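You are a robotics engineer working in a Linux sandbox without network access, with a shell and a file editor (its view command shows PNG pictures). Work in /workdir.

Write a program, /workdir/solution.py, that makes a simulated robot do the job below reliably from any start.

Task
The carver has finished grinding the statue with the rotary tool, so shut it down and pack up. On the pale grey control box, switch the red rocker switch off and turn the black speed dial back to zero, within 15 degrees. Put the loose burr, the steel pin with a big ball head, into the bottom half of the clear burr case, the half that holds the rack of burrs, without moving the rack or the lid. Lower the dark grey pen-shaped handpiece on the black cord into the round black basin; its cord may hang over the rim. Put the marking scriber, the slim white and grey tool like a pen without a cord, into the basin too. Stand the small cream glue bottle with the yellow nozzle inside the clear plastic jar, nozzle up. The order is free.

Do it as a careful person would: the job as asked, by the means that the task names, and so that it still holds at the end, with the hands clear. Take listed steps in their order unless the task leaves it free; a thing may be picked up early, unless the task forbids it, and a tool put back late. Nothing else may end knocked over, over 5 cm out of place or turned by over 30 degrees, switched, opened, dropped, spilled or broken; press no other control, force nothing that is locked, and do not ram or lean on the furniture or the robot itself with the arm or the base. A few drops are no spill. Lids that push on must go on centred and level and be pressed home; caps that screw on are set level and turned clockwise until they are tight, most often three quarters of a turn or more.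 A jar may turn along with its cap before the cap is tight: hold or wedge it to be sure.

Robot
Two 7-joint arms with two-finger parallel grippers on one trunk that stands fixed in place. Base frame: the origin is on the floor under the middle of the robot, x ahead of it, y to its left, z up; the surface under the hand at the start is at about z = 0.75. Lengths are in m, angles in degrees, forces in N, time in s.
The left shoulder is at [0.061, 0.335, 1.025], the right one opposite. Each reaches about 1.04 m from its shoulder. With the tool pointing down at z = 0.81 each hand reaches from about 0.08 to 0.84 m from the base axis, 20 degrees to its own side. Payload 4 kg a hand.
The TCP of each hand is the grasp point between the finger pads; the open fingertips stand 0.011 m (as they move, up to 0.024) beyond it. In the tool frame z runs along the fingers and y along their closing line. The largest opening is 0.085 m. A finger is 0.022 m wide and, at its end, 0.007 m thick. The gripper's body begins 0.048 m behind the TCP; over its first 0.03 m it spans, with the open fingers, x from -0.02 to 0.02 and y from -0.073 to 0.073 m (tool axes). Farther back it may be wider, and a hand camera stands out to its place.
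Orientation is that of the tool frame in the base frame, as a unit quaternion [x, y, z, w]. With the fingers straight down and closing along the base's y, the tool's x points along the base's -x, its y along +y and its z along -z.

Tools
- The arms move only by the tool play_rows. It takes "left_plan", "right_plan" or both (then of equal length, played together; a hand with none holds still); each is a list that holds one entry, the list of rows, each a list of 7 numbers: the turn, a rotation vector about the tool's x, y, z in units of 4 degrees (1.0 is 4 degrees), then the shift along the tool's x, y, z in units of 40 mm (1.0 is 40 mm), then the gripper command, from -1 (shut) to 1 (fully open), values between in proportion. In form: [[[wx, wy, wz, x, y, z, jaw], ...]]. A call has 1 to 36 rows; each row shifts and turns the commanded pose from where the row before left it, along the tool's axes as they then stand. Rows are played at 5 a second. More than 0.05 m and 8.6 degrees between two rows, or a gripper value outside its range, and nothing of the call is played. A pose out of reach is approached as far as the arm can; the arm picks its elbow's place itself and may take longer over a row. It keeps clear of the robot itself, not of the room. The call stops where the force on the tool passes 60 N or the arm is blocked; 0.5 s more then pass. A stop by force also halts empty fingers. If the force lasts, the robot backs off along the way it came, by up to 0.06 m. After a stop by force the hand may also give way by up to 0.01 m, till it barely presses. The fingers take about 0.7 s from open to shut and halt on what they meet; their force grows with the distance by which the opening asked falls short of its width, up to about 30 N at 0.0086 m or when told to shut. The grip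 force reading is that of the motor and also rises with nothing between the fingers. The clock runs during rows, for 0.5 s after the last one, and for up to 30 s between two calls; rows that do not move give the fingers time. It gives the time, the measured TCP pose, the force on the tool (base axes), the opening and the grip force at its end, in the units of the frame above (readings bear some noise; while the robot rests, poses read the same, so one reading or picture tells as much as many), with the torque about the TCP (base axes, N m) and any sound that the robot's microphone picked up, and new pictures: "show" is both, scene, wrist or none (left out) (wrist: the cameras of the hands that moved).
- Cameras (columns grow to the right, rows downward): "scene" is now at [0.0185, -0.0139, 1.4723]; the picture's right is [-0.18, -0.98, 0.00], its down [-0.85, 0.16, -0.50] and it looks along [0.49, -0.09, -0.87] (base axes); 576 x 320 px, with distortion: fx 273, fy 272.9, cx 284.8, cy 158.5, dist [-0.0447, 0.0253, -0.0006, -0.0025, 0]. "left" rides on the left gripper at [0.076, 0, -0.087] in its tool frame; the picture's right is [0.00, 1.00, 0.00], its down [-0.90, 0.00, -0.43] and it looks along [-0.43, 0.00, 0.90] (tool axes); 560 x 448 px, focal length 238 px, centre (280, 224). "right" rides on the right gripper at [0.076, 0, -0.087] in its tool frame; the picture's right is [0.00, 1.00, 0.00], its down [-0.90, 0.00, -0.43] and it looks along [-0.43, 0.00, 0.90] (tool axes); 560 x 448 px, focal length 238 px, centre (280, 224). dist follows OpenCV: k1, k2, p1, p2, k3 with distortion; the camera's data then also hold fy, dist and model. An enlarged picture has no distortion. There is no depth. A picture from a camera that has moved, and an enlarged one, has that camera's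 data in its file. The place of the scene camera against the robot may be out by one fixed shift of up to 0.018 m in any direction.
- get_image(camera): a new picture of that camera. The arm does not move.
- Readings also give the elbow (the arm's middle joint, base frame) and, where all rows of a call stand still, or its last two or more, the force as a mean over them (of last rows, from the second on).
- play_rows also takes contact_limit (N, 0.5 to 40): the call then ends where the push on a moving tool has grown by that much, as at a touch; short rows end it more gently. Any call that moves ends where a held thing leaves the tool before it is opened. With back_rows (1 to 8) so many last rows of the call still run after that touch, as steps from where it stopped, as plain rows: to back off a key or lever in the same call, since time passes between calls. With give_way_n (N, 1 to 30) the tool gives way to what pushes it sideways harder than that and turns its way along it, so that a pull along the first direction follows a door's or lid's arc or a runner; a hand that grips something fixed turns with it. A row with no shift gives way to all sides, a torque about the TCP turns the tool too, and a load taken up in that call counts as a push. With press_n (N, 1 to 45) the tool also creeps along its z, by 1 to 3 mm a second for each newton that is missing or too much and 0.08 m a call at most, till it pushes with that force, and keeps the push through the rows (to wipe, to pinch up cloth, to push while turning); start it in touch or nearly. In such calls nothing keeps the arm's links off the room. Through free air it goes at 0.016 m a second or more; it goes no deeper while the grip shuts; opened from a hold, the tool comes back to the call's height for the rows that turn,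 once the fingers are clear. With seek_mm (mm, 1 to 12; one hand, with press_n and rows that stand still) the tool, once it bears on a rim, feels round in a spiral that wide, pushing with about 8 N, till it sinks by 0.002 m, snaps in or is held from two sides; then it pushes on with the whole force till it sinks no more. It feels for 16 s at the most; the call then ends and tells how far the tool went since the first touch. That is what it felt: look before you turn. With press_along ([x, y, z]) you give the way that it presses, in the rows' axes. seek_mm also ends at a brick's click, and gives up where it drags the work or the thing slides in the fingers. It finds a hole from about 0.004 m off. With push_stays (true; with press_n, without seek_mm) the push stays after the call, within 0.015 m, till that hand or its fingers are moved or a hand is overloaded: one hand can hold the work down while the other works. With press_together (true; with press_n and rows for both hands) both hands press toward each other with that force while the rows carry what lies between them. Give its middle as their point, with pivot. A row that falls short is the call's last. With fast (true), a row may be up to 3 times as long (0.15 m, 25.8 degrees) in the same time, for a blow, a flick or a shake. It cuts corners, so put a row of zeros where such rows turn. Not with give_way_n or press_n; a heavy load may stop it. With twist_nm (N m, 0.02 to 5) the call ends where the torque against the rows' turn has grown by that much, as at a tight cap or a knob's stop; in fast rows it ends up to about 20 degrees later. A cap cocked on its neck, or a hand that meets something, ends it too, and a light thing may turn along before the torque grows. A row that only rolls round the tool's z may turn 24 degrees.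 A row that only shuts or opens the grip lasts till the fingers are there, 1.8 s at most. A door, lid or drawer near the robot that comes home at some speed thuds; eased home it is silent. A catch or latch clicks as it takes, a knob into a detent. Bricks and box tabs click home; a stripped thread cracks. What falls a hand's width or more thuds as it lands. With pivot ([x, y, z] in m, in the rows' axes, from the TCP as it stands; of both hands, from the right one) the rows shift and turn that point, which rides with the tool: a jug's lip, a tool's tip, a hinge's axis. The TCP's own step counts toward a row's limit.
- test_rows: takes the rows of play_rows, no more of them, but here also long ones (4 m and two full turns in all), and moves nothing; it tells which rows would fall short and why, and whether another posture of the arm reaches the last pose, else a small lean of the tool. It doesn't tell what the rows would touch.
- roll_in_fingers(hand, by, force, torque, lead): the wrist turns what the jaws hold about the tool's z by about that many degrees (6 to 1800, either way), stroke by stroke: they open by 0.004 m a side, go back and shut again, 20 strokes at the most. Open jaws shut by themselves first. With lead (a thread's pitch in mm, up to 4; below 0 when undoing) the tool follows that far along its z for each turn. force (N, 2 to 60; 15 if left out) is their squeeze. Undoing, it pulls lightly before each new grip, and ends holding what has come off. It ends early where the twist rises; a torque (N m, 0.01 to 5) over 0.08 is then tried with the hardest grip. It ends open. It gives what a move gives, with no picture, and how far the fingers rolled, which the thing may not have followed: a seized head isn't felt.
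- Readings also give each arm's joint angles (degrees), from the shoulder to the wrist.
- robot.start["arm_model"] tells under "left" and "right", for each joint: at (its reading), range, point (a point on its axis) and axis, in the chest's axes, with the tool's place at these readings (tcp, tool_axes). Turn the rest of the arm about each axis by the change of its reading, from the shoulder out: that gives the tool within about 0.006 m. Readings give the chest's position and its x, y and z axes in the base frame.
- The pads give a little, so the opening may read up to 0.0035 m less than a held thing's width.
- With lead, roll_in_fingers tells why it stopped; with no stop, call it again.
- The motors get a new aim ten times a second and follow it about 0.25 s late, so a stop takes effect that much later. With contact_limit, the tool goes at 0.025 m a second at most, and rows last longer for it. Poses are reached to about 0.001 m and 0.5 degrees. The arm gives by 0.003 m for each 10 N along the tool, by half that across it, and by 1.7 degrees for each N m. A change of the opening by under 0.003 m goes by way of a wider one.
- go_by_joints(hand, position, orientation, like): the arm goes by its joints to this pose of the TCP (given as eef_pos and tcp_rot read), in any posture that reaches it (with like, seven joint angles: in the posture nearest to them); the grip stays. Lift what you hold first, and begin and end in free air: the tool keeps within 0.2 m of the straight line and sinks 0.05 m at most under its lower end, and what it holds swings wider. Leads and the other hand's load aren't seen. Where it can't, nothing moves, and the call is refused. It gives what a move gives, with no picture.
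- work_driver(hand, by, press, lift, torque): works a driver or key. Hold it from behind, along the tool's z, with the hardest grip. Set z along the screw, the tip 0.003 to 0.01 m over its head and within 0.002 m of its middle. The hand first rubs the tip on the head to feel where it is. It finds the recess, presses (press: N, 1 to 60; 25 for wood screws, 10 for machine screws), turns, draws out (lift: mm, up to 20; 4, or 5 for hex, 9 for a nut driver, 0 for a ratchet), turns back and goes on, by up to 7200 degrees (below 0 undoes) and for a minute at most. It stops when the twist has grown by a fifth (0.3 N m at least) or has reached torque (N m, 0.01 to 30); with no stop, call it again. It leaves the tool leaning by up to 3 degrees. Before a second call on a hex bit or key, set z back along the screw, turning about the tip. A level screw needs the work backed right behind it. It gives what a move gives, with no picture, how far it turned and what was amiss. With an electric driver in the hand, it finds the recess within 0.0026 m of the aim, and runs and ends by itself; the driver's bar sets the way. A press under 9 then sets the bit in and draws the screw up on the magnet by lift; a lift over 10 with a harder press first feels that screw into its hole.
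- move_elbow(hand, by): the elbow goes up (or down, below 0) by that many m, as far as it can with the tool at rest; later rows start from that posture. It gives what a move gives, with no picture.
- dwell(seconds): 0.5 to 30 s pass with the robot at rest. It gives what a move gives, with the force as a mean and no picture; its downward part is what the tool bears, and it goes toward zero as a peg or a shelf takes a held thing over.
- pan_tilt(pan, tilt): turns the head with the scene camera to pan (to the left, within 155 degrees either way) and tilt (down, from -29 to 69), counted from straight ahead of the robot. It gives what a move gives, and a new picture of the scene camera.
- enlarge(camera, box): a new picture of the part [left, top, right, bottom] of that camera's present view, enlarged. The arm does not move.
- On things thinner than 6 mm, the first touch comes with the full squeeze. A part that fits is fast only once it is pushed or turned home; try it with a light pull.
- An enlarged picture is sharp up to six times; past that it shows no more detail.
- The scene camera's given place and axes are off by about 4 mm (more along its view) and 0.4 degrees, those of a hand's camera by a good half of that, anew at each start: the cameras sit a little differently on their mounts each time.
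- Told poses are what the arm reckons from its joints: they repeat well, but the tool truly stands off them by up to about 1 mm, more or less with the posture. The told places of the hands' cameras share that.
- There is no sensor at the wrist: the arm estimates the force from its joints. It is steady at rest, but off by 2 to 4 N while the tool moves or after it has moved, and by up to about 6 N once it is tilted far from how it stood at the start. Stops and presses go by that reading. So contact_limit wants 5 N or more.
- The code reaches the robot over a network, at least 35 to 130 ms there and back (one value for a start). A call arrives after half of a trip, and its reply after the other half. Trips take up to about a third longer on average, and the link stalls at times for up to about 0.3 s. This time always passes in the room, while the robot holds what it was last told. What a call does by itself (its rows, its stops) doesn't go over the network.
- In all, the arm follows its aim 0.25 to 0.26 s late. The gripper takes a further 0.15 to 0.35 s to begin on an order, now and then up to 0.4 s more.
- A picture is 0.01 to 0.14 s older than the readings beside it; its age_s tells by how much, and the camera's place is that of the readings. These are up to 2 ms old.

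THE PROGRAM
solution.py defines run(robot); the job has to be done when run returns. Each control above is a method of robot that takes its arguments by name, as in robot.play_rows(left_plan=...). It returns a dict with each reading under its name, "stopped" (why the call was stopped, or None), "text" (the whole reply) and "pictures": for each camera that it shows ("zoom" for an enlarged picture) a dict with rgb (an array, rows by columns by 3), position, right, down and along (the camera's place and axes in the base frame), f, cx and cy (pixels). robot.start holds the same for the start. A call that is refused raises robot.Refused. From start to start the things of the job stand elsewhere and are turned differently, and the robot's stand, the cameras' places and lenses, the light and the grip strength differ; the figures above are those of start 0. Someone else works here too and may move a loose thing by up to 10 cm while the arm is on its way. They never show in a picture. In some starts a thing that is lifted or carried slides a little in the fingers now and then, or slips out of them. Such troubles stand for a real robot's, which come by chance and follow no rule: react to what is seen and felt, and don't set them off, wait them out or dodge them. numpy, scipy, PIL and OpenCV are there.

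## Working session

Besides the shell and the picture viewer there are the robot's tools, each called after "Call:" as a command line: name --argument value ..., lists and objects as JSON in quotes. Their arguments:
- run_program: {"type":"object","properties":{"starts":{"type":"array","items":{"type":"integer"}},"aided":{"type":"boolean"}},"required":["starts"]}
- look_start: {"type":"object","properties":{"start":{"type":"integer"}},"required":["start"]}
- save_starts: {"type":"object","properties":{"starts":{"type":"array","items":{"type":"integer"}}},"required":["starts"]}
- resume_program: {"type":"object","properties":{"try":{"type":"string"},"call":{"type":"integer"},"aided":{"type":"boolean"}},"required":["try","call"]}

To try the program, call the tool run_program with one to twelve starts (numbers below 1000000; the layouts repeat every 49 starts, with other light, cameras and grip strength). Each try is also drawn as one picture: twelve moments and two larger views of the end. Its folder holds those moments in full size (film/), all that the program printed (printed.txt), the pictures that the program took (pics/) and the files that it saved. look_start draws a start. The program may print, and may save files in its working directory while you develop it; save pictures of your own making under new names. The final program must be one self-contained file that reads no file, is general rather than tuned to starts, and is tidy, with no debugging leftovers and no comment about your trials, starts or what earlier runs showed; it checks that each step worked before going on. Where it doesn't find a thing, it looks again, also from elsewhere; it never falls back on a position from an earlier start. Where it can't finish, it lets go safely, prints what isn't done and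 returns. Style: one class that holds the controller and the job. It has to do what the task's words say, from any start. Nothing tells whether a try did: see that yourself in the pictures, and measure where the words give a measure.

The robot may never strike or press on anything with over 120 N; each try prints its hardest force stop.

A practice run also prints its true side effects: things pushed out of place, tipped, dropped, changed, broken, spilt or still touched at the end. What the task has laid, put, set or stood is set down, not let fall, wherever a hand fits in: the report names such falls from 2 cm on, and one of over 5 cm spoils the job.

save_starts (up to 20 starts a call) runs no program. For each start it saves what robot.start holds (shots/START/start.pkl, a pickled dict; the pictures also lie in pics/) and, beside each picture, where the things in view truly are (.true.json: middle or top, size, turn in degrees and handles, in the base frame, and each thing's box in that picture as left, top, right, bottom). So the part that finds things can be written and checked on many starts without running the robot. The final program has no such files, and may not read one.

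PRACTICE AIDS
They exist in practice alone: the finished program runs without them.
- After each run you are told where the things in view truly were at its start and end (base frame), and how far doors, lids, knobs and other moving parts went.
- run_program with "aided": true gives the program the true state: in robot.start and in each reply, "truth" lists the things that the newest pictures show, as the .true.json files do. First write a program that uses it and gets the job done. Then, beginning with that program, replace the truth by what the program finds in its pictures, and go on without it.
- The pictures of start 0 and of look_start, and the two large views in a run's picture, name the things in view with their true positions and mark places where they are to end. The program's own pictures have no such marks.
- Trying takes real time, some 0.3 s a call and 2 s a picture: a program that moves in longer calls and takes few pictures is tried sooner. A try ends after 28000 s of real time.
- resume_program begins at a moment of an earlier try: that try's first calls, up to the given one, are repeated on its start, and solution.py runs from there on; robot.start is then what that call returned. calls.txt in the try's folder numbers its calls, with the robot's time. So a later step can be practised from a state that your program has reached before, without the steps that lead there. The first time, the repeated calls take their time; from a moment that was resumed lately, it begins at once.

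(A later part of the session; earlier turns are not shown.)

```bash
cd /workdir && ls && wc -l src/*.py && cat src/00_head.py src/10_robot.py src/20_vision.py
```

```text
dev
pics
runs
shots
solution.py
src
start0
view
   88 src/00_head.py
   81 src/10_robot.py
  215 src/20_vision.py
   67 src/30_shapes.py
  166 src/40_plans.py
  389 src/50_job.py
 1006 total
"""Shut down the carver's rotary tool and pack up the bench.

Things are found by matching small 3-D outlines against the hand cameras' pictures. Grasps and
set-downs are chosen from many candidates by the arm's reach and by the gripper's clearance.
Lengths are in m, angles in degrees. A pose is a pair (position, rotation matrix).
"""
import itertools

import cv2
import numpy as np
from scipy.spatial import cKDTree
from scipy.spatial.transform import Rotation

BENCH = 0.75
UP = np.array([0.0, 0.0, 1.0])
TOOL_DOWN = np.diag([-1.0, 1.0, -1.0])
SHOULDER = {"left": np.array([0.061, 0.335, 1.025]), "right": np.array([0.061, -0.335, 1.025])}
UPPER_ARM, FOREARM, WRIST_TO_TCP = 0.421, 0.315, 0.310
NEAREST, FARTHEST = 0.258, 0.722  # usable distances from the shoulder to the wrist
CAMERA = np.array([0.076, 0.0, -0.087])
FULL_OPENING = 0.085


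# ---------------------------------------------------------------- geometry

def unit(heading):
    angle = np.radians(heading)
    return np.stack([np.cos(angle), np.sin(angle), 0 * angle], -1)


def normalised(v):
    return v / (np.linalg.norm(v, axis=-1, keepdims=True) + 1e-12)


def wrapped(angle):
    return (angle + 180.0) % 360.0 - 180.0


def heading_of(v):
    return np.degrees(np.arctan2(v[..., 1], v[..., 0]))


def apart(a, b):
    """Distance over the bench, heights aside."""
    return np.linalg.norm(np.asarray(a)[..., :2] - np.asarray(b)[..., :2], axis=-1)


def turn(axes, *angles):
    """Rotation matrices for turns about the named axes, the last one applied first."""
    angles = np.broadcast_arrays(*angles)
    R = np.eye(3)
    for axis, angle in zip(axes, angles):
        vectors = np.radians(angle).reshape(-1, 1) * np.eye(3)["xyz".index(axis)]
        R = R @ Rotation.from_rotvec(vectors).as_matrix().reshape(*angle.shape, 3, 3)
    return R


def rotated(R, v):
    return np.einsum("...ij,...j->...i", R, v)


def compose(outer, inner):
    return outer[0] + rotated(outer[1], inner[0]), outer[1] @ inner[1]


def inverse(pose):
    back = np.swapaxes(pose[1], -1, -2)
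    return -rotated(back, pose[0]), back


def grid(*values):
    """Every combination of the values, as one array for each argument."""
    return np.array(list(itertools.product(*values)), float).T


def leaning(yaw, lean=0.0, toward=0.0):
    """The tool pointing down and turned by yaw, its fingers leaning toward a heading."""
    return turn("zyz", toward, -np.asarray(lean), np.subtract(yaw, toward)) @ TOOL_DOWN


def yaw_and_lean(R):
    """The yaw of a tool and its lean as a rotation vector."""
    axis = np.cross(-UP, R[:, 2])
    lean = normalised(axis) * np.arctan2(np.linalg.norm(axis), -R[2, 2])
    upright = Rotation.from_rotvec(-lean).as_matrix() @ R @ TOOL_DOWN
    return heading_of(upright[:, 0]), lean


# ---------------------------------------------------------------- arm and gripper

def fingertips(opening):
    """How far the fingertips stand beyond the TCP."""
    return np.interp(opening, [0, 0.02, 0.04, 0.055, 0.07, 0.085],
                     [0.024, 0.0242, 0.0226, 0.0202, 0.0164, 0.011])


def gripper_sections(opening):
    """The gripper's cross-sections from the tips back: z, half width in y, least x, greatest x."""
    tip, half = fingertips(opening), opening / 2
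    elbow = 0.064 + 0.13 * opening
    return np.array([[tip, half + 0.0065, -0.011, 0.011],
                     [tip - 0.006, half + 0.013, -0.011, 0.011],
                     [tip - 0.046, half + 0.029, -0.0135, 0.0135],
                     [tip - 0.088, elbow, -0.02, 0.02],
                     [-0.083, elbow, -0.02, 0.02],
                     [-0.085, 0.046, -0.055, 0.097],
                     [-0.120, 0.046, -0.055, 0.097],
                     [-0.170, 0.046, -0.046, 0.080],
                     [-0.310, 0.046, -0.046, 0.046]])


def clearance(pose, opening, obstacles):
    """For each tool pose, the gripper's distance from the nearest of the obstacle points."""
    z, half, low, high = gripper_sections(opening)[::-1].T
    local = (obstacles[None] - pose[0][:, None]) @ pose[1]
    x, y, depth = local[..., 0], np.abs(local[..., 1]), local[..., 2]
    gaps = [0.9 * (y - np.interp(depth, z, half)), np.interp(depth, z, low) - x,
            x - np.interp(depth, z, high), depth - z[-1], z[0] - depth]
    return np.maximum.reduce(gaps).min(1)


def lowest_point(R, opening, sections=slice(None)):
    """Height of the gripper's lowest corner above its TCP."""
    corners = [(x, side * half, z) for z, half, low, high in gripper_sections(opening)[sections]
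               for x in (low, high) for side in (-1, 1)]
    return (R[..., 2, :] @ np.array(corners).T).min(-1)


def strain(hand, pose):
    """Cost of tool poses for the arm, elbow up: small when easy, 10 or more out of reach."""
    position, R = pose
    along = R[..., 2]
    reach = position - WRIST_TO_TCP * along - SHOULDER[hand]
    span = np.linalg.norm(reach, axis=-1)
    out = normalised(reach)
    hinge = normalised(np.cross(UP, out))
    foot = np.clip((span ** 2 + UPPER_ARM ** 2 - FOREARM ** 2) / (2 * span), 0, UPPER_ARM)
    rise = np.sqrt(UPPER_ARM ** 2 - foot ** 2)
    forearm = normalised(reach - foot[..., None] * out - rise[..., None] * np.cross(out, hinge))
    wrist_axis = normalised(np.cross(forearm, along))

    def angle(a, b):
        return np.degrees(np.arccos(np.clip((a * b).sum(-1), -1, 1)))

    def excess(value, scale):
        return np.maximum(value / scale, 0) ** 2

    bend, twist, roll = angle(forearm, along), angle(wrist_axis, hinge), angle(-wrist_axis, R[..., 1])
    return (10.0 * ((span < NEAREST) | (span > FARTHEST))
            + excess(NEAREST + 0.02 - span, 0.04) + excess(span - FARTHEST + 0.02, 0.04)
            + excess(bend - 100, 6) + excess(22 - bend, 8) + excess(twist - 65, 25)
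            + excess(roll - 110, 20) + 0.2 * excess(roll, 120))


def bearing_of_wrist(hand, pose):
    return heading_of(pose[0] - WRIST_TO_TCP * pose[1][:, 2] - SHOULDER[hand])


def within_reach(hand, position, R):
    """The position, raised or drawn in as far as the arm needs."""
    reach = position - WRIST_TO_TCP * R[:, 2] - SHOULDER[hand]
    level = np.hypot(*reach[:2])
    if np.linalg.norm(reach) < NEAREST:
        return position + (np.sqrt(NEAREST ** 2 - level ** 2) - reach[2]) * UP
    if np.linalg.norm(reach) > FARTHEST:
        return position - (level - np.sqrt(FARTHEST ** 2 - reach[2] ** 2)) * unit(heading_of(reach))
    return position


# ---------------------------------------------------------------- pictures

def project(view, points):
    """Columns and rows at which points appear."""
    local = (points - view["position"]) @ np.array([view["right"], view["down"], view["along"]]).T
    scale = view["f"] / np.maximum(local[..., 2], 1e-3)
    return view["cx"] + local[..., 0] * scale, view["cy"] + local[..., 1] * scale


def pixel_size(view, point):
    return float((point - view["position"]) @ view["along"]) / view["f"]


def make_view(picture, tool=None, opening=0.0):
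    """A picture with its colour measures, which are NaN where the gripper hides the bench."""
    view = dict(picture)
    r, g, b = cv2.GaussianBlur(picture["rgb"].astype(np.float32), (0, 0), 0.7).transpose(2, 0, 1)
    measures = {"pale": (g - r) / (r + g + 8), "yellow": (g - b) / (g + b + 8),
                "light": np.log(g + b + 16), "dark": -np.log(r + 8)}
    measures["red"] = -measures["pale"]
    hidden = np.zeros(r.shape, np.uint8)
    if tool is not None:
        sections = gripper_sections(opening)[:4]
        for side, part in itertools.product((-1, 1), (slice(0, 3), slice(2, 4))):
            corners = [(x, side * y, z) for z, half, low, high in sections[part] for x in (low, high)
                       for y in (half + 0.001, opening / 2 - 0.001 if z > -0.05 else -0.01)]
            outline = np.stack(project(view, tool[0] + np.array(corners) @ tool[1].T), -1)
            cv2.fillConvexPoly(hidden, cv2.convexHull(outline.astype(np.int32)), 1)
    for name, image in measures.items():
        view[name] = np.pad(np.where(hidden, np.nan, image), 1, constant_values=np.nan)
    return view


def sample(view, measure, points):
    image = view[measure]
    column, row = project(view, points)
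    return image[np.clip(row + 1, 0, image.shape[0] - 1).astype(int),
                 np.clip(column + 1, 0, image.shape[1] - 1).astype(int)]


# ---------------------------------------------------------------- outlines
# A shape is a list of clues in the thing's own frame. An edge clue says that a measure is greater
# by `contrast` inside a silhouette than outside it; an area clue, that it exceeds a level; a busy
# clue, that it keeps changing along a row of points.

def edge(measure, contrast, *runs):
    """Each run lists rows of: point, tangent, radius round the point, half extent about it."""
    return {"measure": measure, "contrast": contrast, "rows": np.vstack(runs)}


def area(measure, low, high, points):
    return {"measure": measure, "levels": (low, high), "rows": np.array(points, float)}


def busy(measure, low, high, points):
    return {"measure": measure, "changes": (low, high), "rows": np.array(points, float)}


def line(start, end, count, radius=0.0, extent=(0, 0, 0)):
    """A straight edge that has the thing on its left, seen from above."""
    start, end = np.array(start, float), np.array(end, float)
    radii = np.interp(np.linspace(0, 1, count), [0, 1], np.broadcast_to(radius, 2))
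    return np.array([[*point, *normalised(end - start), r, *extent]
                     for point, r in zip(np.linspace(start, end, count), radii)])


def both_sides(run):
    return np.vstack([run, run * [1, 1, 1, -1, -1, -1, 1, 1, 1, 1]])


def tube(start, end, height, radius, count):
    """A round bar along x; the radius may be a pair, for its two ends."""
    return both_sides(line((start, 0, height), (end, 0, height), count, radius))


def ring(centre, radius, count, round_off=0.0, half_height=0.0):
    return np.array([[*(centre + (radius - round_off) * unit(a)), *unit(a + 90), round_off, 0, 0, half_height]
                     for a in np.linspace(0, 360, count, endpoint=False)])


def sides(corners, low, high, count):
    """The upright walls along a counter-clockwise path of corners."""
    path = np.array([(x, y, (low + high) / 2) for x, y in corners])
    return np.vstack([line(a + 0.12 * (b - a), b - 0.12 * (b - a), count, 0, (0, 0, (high - low) / 2))
                      for a, b in zip(path, path[1:])])


def box(x0, x1, y0, y1, low, high, count):
    return sides([(x0, y0), (x1, y0), (x1, y1), (x0, y1), (x0, y0)], low, high, count)


def tube_end(x, height, half_width):
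    """The flat end of a bar that lies along x, about the origin."""
    side = np.sign(x) * half_width
    return line((x, -side, height), (x, side, height), 3, 0, (0, 0, half_width))


def disc(centre, radius, count=8):
    return ring(np.array(centre, float), radius, count)[:, :3]


def agreement(view, clue, pose, gap):
    """How well a clue fits the picture at each pose, from 0 to 1; unseen parts count as doubtful."""
    position, R = pose[0][:, None].astype(np.float32), np.swapaxes(pose[1], 1, 2).astype(np.float32)
    rows = clue["rows"].astype(np.float32)
    points = position + rows[:, :3] @ R
    if "levels" in clue:
        low, high = clue["levels"]
        value = np.clip((sample(view, clue["measure"], points) - low) / (high - low), 0, 1)
    elif "changes" in clue:
        low, high = clue["changes"]
        value = np.clip((np.abs(np.diff(sample(view, clue["measure"], points))) - low) / (high - low), 0, 1)
    else:
        outward = normalised(np.cross(points - view["position"].astype(np.float32), rows[:, 3:6] @ R))
        extent, radius = rows[:, 7:] @ R, rows[:, 6:7]
        points = points + extent * np.sign((outward * extent).sum(-1, keepdims=True))
        inset = np.where((radius > 0) & (radius < 0.002), radius, gap)
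        step = (sample(view, clue["measure"], points + (radius - inset) * outward)
                - sample(view, clue["measure"], points + (radius + gap) * outward))
        value = np.tanh(np.maximum(step, 0) / clue["contrast"])
    return np.nan_to_num(value, nan=0.3).mean(1)


def fit_scores(view, clues, pose, gap, least=0.0):
    """The geometric mean of all clues; a pose scores 0 as soon as one clue falls below `least`."""
    scores = np.zeros(len(pose[0]))
    for first in range(0, len(scores), 20000):
        alive = np.arange(first, min(first + 20000, len(scores)))
        product = np.ones(len(alive))
        for clue in clues:
            value = agreement(view, clue, (pose[0][alive], pose[1][alive]), gap)
            alive, product = alive[value >= least], (product * (value + 1e-3))[value >= least]
        scores[alive] = product ** (1 / len(clues))
    return scores


def candidates(view, shape, centre, radius, count):
    """The few best rough poses of a shape within a radius of a place, at the height of that place."""
    step = shape["step"]
    offsets = np.arange(-radius, radius + step / 2, step)
    places = centre + np.stack([*np.meshgrid(offsets, offsets), np.zeros((len(offsets),) * 2)], -1).reshape(-1, 3)
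    measure, level, height = shape["seed"]
    places = places[(apart(places, centre) <= radius) & (sample(view, measure, places + height * UP) > level)]
    gap = max(0.8 * step, 1.3 * pixel_size(view, centre))
    found = []
    for heading in np.arange(0, 360, shape["turn"]):
        R = turn("z", heading)
        scores = fit_scores(view, shape["clues"], (places, np.broadcast_to(R, (len(places), 3, 3))), gap, 0.2)
        found += [(scores[i], places[i], R) for i in np.argsort(-scores)[:30] if scores[i] > 0.35]
    best = []
    for _, place, R in sorted(found, key=lambda entry: -entry[0]):
        if len(best) < count and all(apart(place, other[0]) > 0.012 for other in best):
            best.append((place, R))
    return best


def refine(view, shape, pose, slack=0.004):
    """The best pose near a rough one, and its score."""
    position, R = pose
    finest = max(0.0006, 1.2 * pixel_size(view, position))
    spread = np.arange(-3, 4) / 3
    while True:
        dx, dy, swing = grid(spread, spread, spread if shape["turn"] < 360 else [0])
        positions = position + slack * np.stack([dx, dy, 0 * dx], -1)
        turned = turn("z", swing * np.degrees(slack / shape["size"])) @ R
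        best = np.argmax(fit_scores(view, shape["clues"], (positions, turned), max(0.5 * slack, finest)))
        position, R = positions[best], turned[best]
        slack /= 2
        if slack < 0.0004:
            score = fit_scores(view, shape["clues"], (position[None], R[None]), max(0.0015, 1.3 * finest))[0]
            return (position, R), score


def best_fit(view, shape, pose):
    """Refines a pose, end for end as well; gives the better result and its score."""
    flips = [0, 180] if shape["turn"] < 360 else [0]
    return max((refine(view, shape, (pose[0], turn("z", flip) @ pose[1])) for flip in flips), key=lambda fit: fit[1])


CAMERA_SHIFTS = grid(np.arange(-15, 16) * 0.0004, np.arange(-15, 16) * 0.0004, np.arange(-6, 7) * 0.0015).T


def fingertip_fit(view, tool, opening):
    """How well the empty fingertips match a picture for each of the camera's possible shifts."""
    tip, half, corner = fingertips(opening), opening / 2 + 0.0004, 0.0035
    x, z = 0.011 - corner, tip - corner
    ends = (line((x, half + 0.005, z), (x, half + 0.001, z), 4, corner),
            line((x, -half - 0.001, z), (x, -half - 0.005, z), 4, corner))
    pads = line((0.007, half, tip), (-0.007, half, tip), 4), line((-0.007, -half, tip), (0.007, -half, tip), 4)
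    clues = [edge(measure, contrast, *part) for part in (ends, pads)
             for measure, contrast in (("dark", 0.8), ("pale", 0.2))]
    around = [(0.02, side * (half + y), tip) for side in (-1, 1) for y in (-0.006, 0, 0.006)]
    backdrop = agreement(view, area("red", 0.1, 0.25, around), (tool[0][None], tool[1][None]), 0)[0]
    shifts = CAMERA_SHIFTS @ np.array([view["right"], view["down"], view["along"]])
    poses = tool[0] - shifts, np.broadcast_to(tool[1], (len(shifts), 3, 3))
    return (backdrop * fit_scores(view, clues, poses, 0.0006)) ** 4


def pointer_heading(view, box_pose):
    """Where the dial's white line points, in the control box's frame."""
    headings, dx, dy = grid(np.arange(0, 360, 2), *[np.linspace(-0.0015, 0.0015, 3)] * 2)
    centres = np.stack([dx, dy, DIAL_TOP + 0 * dx], -1)[:, None]
    spokes = centres + np.linspace(0.004, 0.013, 8)[:, None] * unit(headings)[:, None]
    light = np.nan_to_num(sample(view, "light", box_pose[0] + spokes @ box_pose[1].T)).mean(1)
    weights = np.maximum(light - 0.5 * (light.max() + np.median(light)), 0)
    return heading_of(weights @ unit(headings))


def display_lit(view, box_pose):
    """Whether the green figures shine on the control box's front."""
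    y, z = grid(np.arange(-0.06, 0.06, 0.001), np.arange(0.01, 0.075, 0.001))
    front = box_pose[0] + np.stack([0 * y - 0.092, y, z], -1) @ box_pose[1].T
    return np.mean((sample(view, "pale", front) > 0.15) & (sample(view, "light", front) > 5.0)) > 0.003
```

```bash
cd /workdir && cat src/30_shapes.py src/40_plans.py
```

```text
# ---------------------------------------------------------------- the things
# Each thing's frame stands on the surface under its middle, with x along its length. A shape also
# has its size (radius), the search steps, a test for where its middle may be, and a pass mark.

def shape(size, step, turn_step, seed, mark, *clues):
    return {"size": size, "step": step, "turn": turn_step, "seed": seed, "mark": mark, "clues": clues}


ROCKER = np.array([-0.0605, 0.034, 0.089])  # the rocker's pivot, from the dial's axis
DIAL_GRIP, DIAL_TOP, DIAL_ZERO = 0.104, 0.116, 135.0
HANDPIECE_OUTLINE = np.vstack([tube(-0.066, -0.024, 0.0135, 0.0133, 6), tube(-0.006, 0.014, 0.0135, 0.0133, 3),
                               tube(0.026, 0.068, 0.0135, (0.0112, 0.007), 6)])

SHAPES = {
    "control box": shape(
        0.09, 0.004, 4, ("pale", -0.2, 0.11), 0.68,
        edge("dark", 0.4, ring(0.1035 * UP, 0.018, 20, 0.003, 0.005)),
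        edge("red", 0.25, box(-0.0738, -0.0475, 0.0247, 0.0433, 0.088, 0.092, 4)),
        edge("pale", 0.15, sides([(-0.089, -0.067), (0.0545, -0.067), (0.0545, 0.067), (-0.089, 0.067)], 0.084, 0.084, 8))),
    "burr": shape(
        0.03, 0.002, 6, ("pale", -0.3, 0.0025), 0.87,
        edge("light", 0.3, both_sides(line((-0.023, 0, 0.0016), (0.016, 0, 0.0032), 8, 0.0015))),
        edge("pale", 0.1, both_sides(line((-0.023, 0, 0.0016), (0.016, 0, 0.0032), 8, 0.0015))),
        edge("pale", 0.1, ring(np.array([0.0225, 0, 0.0035]), 0.0035, 12, 0.0034)[np.r_[0:5, 8:12]]),
        edge("light", 0.3, tube_end(-0.026, 0.0015, 0.0005)),
        area("red", 0.1, 0.22, [(x, 0, 0) for x in (-0.036, -0.031, 0.031, 0.036)])),
    "case": shape(
        0.09, 0.004, 4, ("pale", -0.34, 0.004), 0.76,
        edge("light", 0.2, sides([(0.058, -0.0365), (0.058, 0.0365), (-0.058, 0.0365), (-0.058, -0.0365)], 0, 0.012, 10)),
        edge("light", 0.2, sides([(-0.058, -0.039), (-0.058, -0.1127), (0.058, -0.1127), (0.058, -0.039)], 0, 0.009, 10)),
        busy("light", 0.03, 0.15, [(x, -0.004, 0.045) for x in np.linspace(-0.05, 0.05, 30)]),
        area("pale", -0.26, -0.16, [(x, -0.013, 0.018) for x in np.linspace(-0.045, 0.045, 10)])),
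    "handpiece": shape(
        0.09, 0.004, 4, ("pale", -0.2, 0.0135), 0.65,
        edge("pale", 0.15, HANDPIECE_OUTLINE),
        edge("dark", 0.3, HANDPIECE_OUTLINE),
        edge("pale", 0.15, line((-0.076, 0.012, 0.0135), (-0.076, 0.007, 0.0135), 3),
             line((-0.076, -0.007, 0.0135), (-0.076, -0.012, 0.0135), 3), tube_end(0.08, 0.0135, 0.001))),
    "scriber": shape(
        0.085, 0.003, 3, ("pale", -0.2, 0.008), 0.65,
        edge("light", 0.5, both_sides(line((-0.012, 0, 0.008), (0.056, 0, 0.0055), 8, 0.005))),
        edge("pale", 0.15, tube(-0.072, -0.03, 0.0095, 0.0095, 6)),
        edge("pale", 0.15, tube_end(-0.078, 0.0095, 0.005)),
        edge("light", 0.3, line((-0.015, 0.003, 0.012), (-0.015, -0.003, 0.012), 3), tube_end(0.062, 0.0055, 0.003))),
    "bottle": shape(
        0.05, 0.002, 360, ("yellow", 0.25, 0.06), 0.6,
        area("pale", -0.26, -0.18, disc((0, 0, 0.06), 0.005)),
        edge("yellow", 0.2, ring(0.0565 * UP, 0.009, 24, 0, 0.0055)),
        edge("light", 0.3, ring(0.02 * UP, 0.0177, 24, 0, 0.019))),
    "fallen bottle": shape(
        0.06, 0.003, 6, ("yellow", 0.2, 0.0175), 0.6,
        edge("yellow", 0.2, tube(-0.003, 0.004, 0.0175, 0.009, 4), tube(0.014, 0.02, 0.0175, 0.0033, 3)),
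        edge("light", 0.3, tube(-0.052, -0.024, 0.0175, 0.0175, 6)),
        edge("light", 0.3, tube_end(-0.0565, 0.0175, 0.01))),
    "jar": shape(
        0.06, 0.002, 360, ("pale", -0.4, 0.094), 0.62,
        edge("light", 0.25, ring(0.0935 * UP, 0.0396, 36, 0.0013)),
        edge("light", 0.2, both_sides(ring(0.0935 * UP, 0.0396, 36, 0.0013))[36:]),
        edge("pale", 0.06, ring(0.0935 * UP, 0.0396, 36, 0.0013))),
    "basin": shape(
        0.12, 0.005, 360, ("pale", -0.3, 0.072), 0.6,
        area("pale", -0.22, -0.14, disc((0, 0, 0.072), 0.09, 12)),
        edge("dark", 0.4, ring(0.07 * UP, 0.1145, 48, 0, 0.002)),
        edge("pale", 0.12, ring(0.07 * UP, 0.1145, 48, 0, 0.002))),
}


# ---------------------------------------------------------------- grasps and set-downs

def rail(start, end, count):
    return np.linspace(start, end, count)


def frame_edges(x, y0, y1, height):
    corners = [(-x, y0, height), (x, y0, height), (x, y1, height), (-x, y1, height)]
    return np.vstack([rail(a, b, 13) for a, b in zip(corners, corners[1:] + corners[:1])])


# Points on the top of each thing, of which the gripper keeps clear.
BULK = {
    "control box": np.vstack([frame_edges(0.07, -0.067, 0.067, 0.088) - [0.019, 0, 0], disc((0, 0, 0.116), 0.018)]),
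    "burr": rail((-0.026, 0, 0.005), (0.026, 0, 0.007), 6),
    "case": np.vstack([frame_edges(0.056, -0.036, 0.034, 0.012), frame_edges(0.058, -0.112, -0.04, 0.01),
                       rail((-0.055, 0.005, 0.057), (0.055, 0.005, 0.057), 13),
                       rail((-0.055, -0.003, 0.035), (0.055, -0.003, 0.035), 13)]),
    "handpiece": np.vstack([rail((-0.09, y, 0.022), (0.07, y, 0.022), 12) for y in (-0.01, 0.01)]),
    "scriber": np.vstack([rail((-0.078, y, 0.015), (0.07, y, 0.01), 12) for y in (-0.006, 0.006)]),
    "bottle": np.vstack([disc((0, 0, 0.04), 0.0175), rail((0, 0, 0.06), (0, 0, 0.098), 3)]),
    "fallen bottle": np.vstack([rail((-0.056, y, 0.03), (0.04, 0, 0.02), 7) for y in (-0.015, 0.015)]),
    "jar": np.vstack([disc((0, 0, height), 0.045, 28) for height in (0.05, 0.094)]),
    "basin": np.vstack([disc((0, 0, 0.072), 0.115, 48), disc((0, 0, 0.072), 0.102, 48), disc((0, 0, 0.035), 0.096, 48)]),
}
FLOOR = 0.004  # the height of a container's floor


def grasps(yaws, pitches, lengthwise, sideways, height, depth, opening, gap):
    """Tool poses in a thing's frame, with costs. The pads meet it at `height`, `depth` behind their tips."""
    yaw, pitch, x, y = grid(yaws, pitches, lengthwise, sideways)
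    R = leaning(yaw, pitch, yaw)
    positions = np.stack([x, y, height + 0 * x], -1) - (fingertips(opening) - depth) * R[:, :, 2]
    positions[:, 2] = np.maximum(positions[:, 2], gap - lowest_point(R, opening))
    return positions, R, (pitch / 25) ** 2 + 60 * np.abs(x - lengthwise[0]) + 200 * np.abs(y)


def centred(grasp):
    """The grasp once the fingers have pushed the thing to their middle."""
    position, R = grasp
    return position - (position @ R[:, 1]) * R[:, 1], R


def rests_in_case(case, _):
    """Places for the burr just over the free floor, rolled so that the gripper leans off the rack."""
    x, y, lift, swing, roll, tilt, flip = grid([0, -0.018, 0.018], np.arange(0.008, 0.026, 0.004),
                                               [0.004, 0.007, 0.01, 0.013], [0, -18, 18], [0, 10, 18, 26, 34],
                                               [0, -12, 12, -24, 24], [0, 180])
    R = turn("zxyz", swing, -roll, tilt, flip)
    reach = 0.026 * np.abs(R[:, :, 0])
    positions = np.stack([x, y, FLOOR + 0.0025 + lift], -1) - 0.0025 * R[:, :, 2]
    fits = (reach[:, 2] < lift) & (y + reach[:, 1] < 0.027)
    costs = 70 * lift + 8 * np.abs(x) + (swing / 40) ** 2 + (tilt / 30) ** 2 + (roll / 60) ** 2
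    return *compose(case, (positions[fits], R[fits])), costs[fits]


def rests_in_basin(basin, cord_heading, side_steps, wanted_side, tilt):
    """Places for a long tool on the basin's floor, best with its rear end toward the cord."""
    swing, side = grid(np.arange(-180, 180, 12), side_steps)
    R = turn("zy", cord_heading + 180 + swing, tilt)
    positions = basin[0] + (FLOOR + 0.075 * np.sin(np.radians(tilt))) * UP + side[:, None] * R[:, :, 1]
    return positions, R, swing, 15 * np.abs(np.abs(side) - wanted_side)


def rests_for_scriber(basin, cord_heading):
    positions, R, swing, costs = rests_in_basin(basin, cord_heading, [-0.03, -0.02, 0.02, 0.03], 0.03, 0)
    return positions, R, costs + 2 * np.sin(np.radians(swing)) ** 2


def rests_for_handpiece(basin, cord_heading):
    positions, R, swing, costs = rests_in_basin(basin, cord_heading, [-0.02, -0.01, 0, 0.01, 0.02], 0, 10)
    return positions, R, costs + (swing / 35) ** 2


def rests_in_jar(jar, _):
    yaw, distance, bearing = grid(np.arange(0, 360, 15), [0, 0.005, 0.01], np.arange(0, 360, 45))
    return jar[0] + FLOOR * UP + distance[:, None] * unit(bearing), turn("z", yaw), 60 * distance


def rests_on_bench(fallen, _):
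    """Places near a fallen bottle for standing it up or, at a price, laying it down more handily."""
    distance, bearing, yaw, standing = grid([0.02, 0.07, 0.12], np.arange(0, 360, 45), np.arange(0, 360, 20), [1, 0])
    R = turn("zy", yaw, -90 * standing)
    spots = fallen[0] + distance[:, None] * unit(bearing)
    positions = spots - standing[:, None] * (R @ np.array([-0.0565, 0, 0.0175]))
    costs = 5 * distance + 40 * np.maximum(0.36 - spots[:, 0], 0)
    return positions, R, costs + (1 - standing) * (8 + (wrapped(yaw - 180) / 40) ** 2)


def chore(target, rests, grasp, opening, release, widths, carry, body):
    return {"target": target, "rests": rests, "grasps": grasp, "opening": opening, "release": release,
            "widths": widths, "carry": carry, "body": body}


PITCHES = [0, -12, 12, -24, 24, -34, 34]
CHORES = {
    "burr": chore(
        "case", rests_in_case,
        grasps([0, 180], PITCHES[:5], [-0.002, 0.005, -0.011], [0, -0.003, 0.003], 0, 0, 0.014, 0.0003),
        opening=0.014, release=0.007, widths=(0.0012, 0.0075), carry=0.085, body=None),
    "scriber": chore(
        "basin", rests_for_scriber, grasps([0, 180], PITCHES, [-0.032], [0, -0.007, 0.007], 0.0095, 0.007, 0.045, 0.003),
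        opening=0.045, release=0.03, widths=(0.008, 0.023), carry=0.115, body=rail((-0.07, 0, 0.01), (0.06, 0, 0.01), 8)),
    "handpiece": chore(
        "basin", rests_for_handpiece, grasps([0, 180], PITCHES, [-0.034], [0, -0.007, 0.007], 0.0135, 0.008, 0.055, 0.004),
        opening=0.055, release=0.042, widths=(0.02, 0.033), carry=0.115, body=rail((-0.07, 0, 0.014), (0.06, 0, 0.014), 8)),
    "bottle": chore(
        "jar", rests_in_jar, grasps(np.arange(0, 360, 15), [0, -9, 9, -18, 18, -27, 27], [0], [0], 0.054, 0, 0.04, 0),
        opening=0.04, release=0.026, widths=(0.004, 0.024), carry=0.115, body=None),
    "fallen bottle": chore(
        "fallen bottle", rests_on_bench, grasps([0, 180], [0, -25, 25, -40, 40], [-0.03], [0], 0.0175, 0.01, 0.06, 0.003),
        opening=0.06, release=0.055, widths=(0.027, 0.04), carry=0.08, body=rail((-0.05, 0, 0.0175), (0.03, 0, 0.0175), 4)),
}


def crowding(pose, opening, obstacles):
    """Cost of tool poses for coming near the obstacles."""
    if not len(obstacles):
        return np.zeros(len(pose[0]))
    return (np.maximum(0.005 - clearance(pose, opening, obstacles), 0) / 0.003) ** 2


def free_rests(job, rests, others):
    """The rests, made dearer where the thing itself would lie against other things."""
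    positions, R, costs = rests
    if job["body"] is None or not len(others):
        return rests
    body = positions[:, None] + job["body"] @ np.swapaxes(R, 1, 2)
    nearest = cKDTree(others[:, :2]).query(body[..., :2])[0].min(1)
    return positions, R, costs + (np.maximum(0.03 - nearest, 0) / 0.008) ** 2


def best_rest(hand, job, grasp, rests, obstacles):
    """The cheapest tool pose for setting a thing down out of this grasp, and its cost."""
    positions, R = compose(rests[:2], centred(grasp))
    costs = rests[2] + strain(hand, (positions, R)) + 100 * (R[:, 2, 2] > -0.35)
    costs += 10 * (positions[:, 2] + lowest_point(R, job["release"]) < BENCH + FLOOR + 0.001)
    order = np.argsort(costs)
    best = (np.inf, None)
    for batch in np.array_split(order, len(order) // 300 + 1):
        if costs[batch[0]] > best[0]:
            break
        total = costs[batch] + crowding((positions[batch], R[batch]), job["release"], obstacles)
        if total.min() < best[0]:
            choice = batch[total.argmin()]
            best = total.min(), (positions[choice], R[choice])
    return best


def best_grasp(hand, job, place, rests, obstacles, refused):
    """The grasp (in the thing's frame) that is cheapest for both the pick and the set-down, and its cost."""
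    positions, R, costs = job["grasps"]
    tools = compose(place, (positions, R))
    costs = costs + strain(hand, tools) + crowding(tools, job["opening"], obstacles)
    for tried in refused:
        costs += 4 * (np.linalg.norm(R - tried, axis=(1, 2)) < 0.5)
    best = (np.inf, None)
    for i in np.argsort(costs):
        if costs[i] > best[0]:
            break
        total = costs[i] + best_rest(hand, job, (positions[i], R[i]), rests, obstacles)[0]
        if total < best[0]:
            best = total, (positions[i], R[i])
    return best
```

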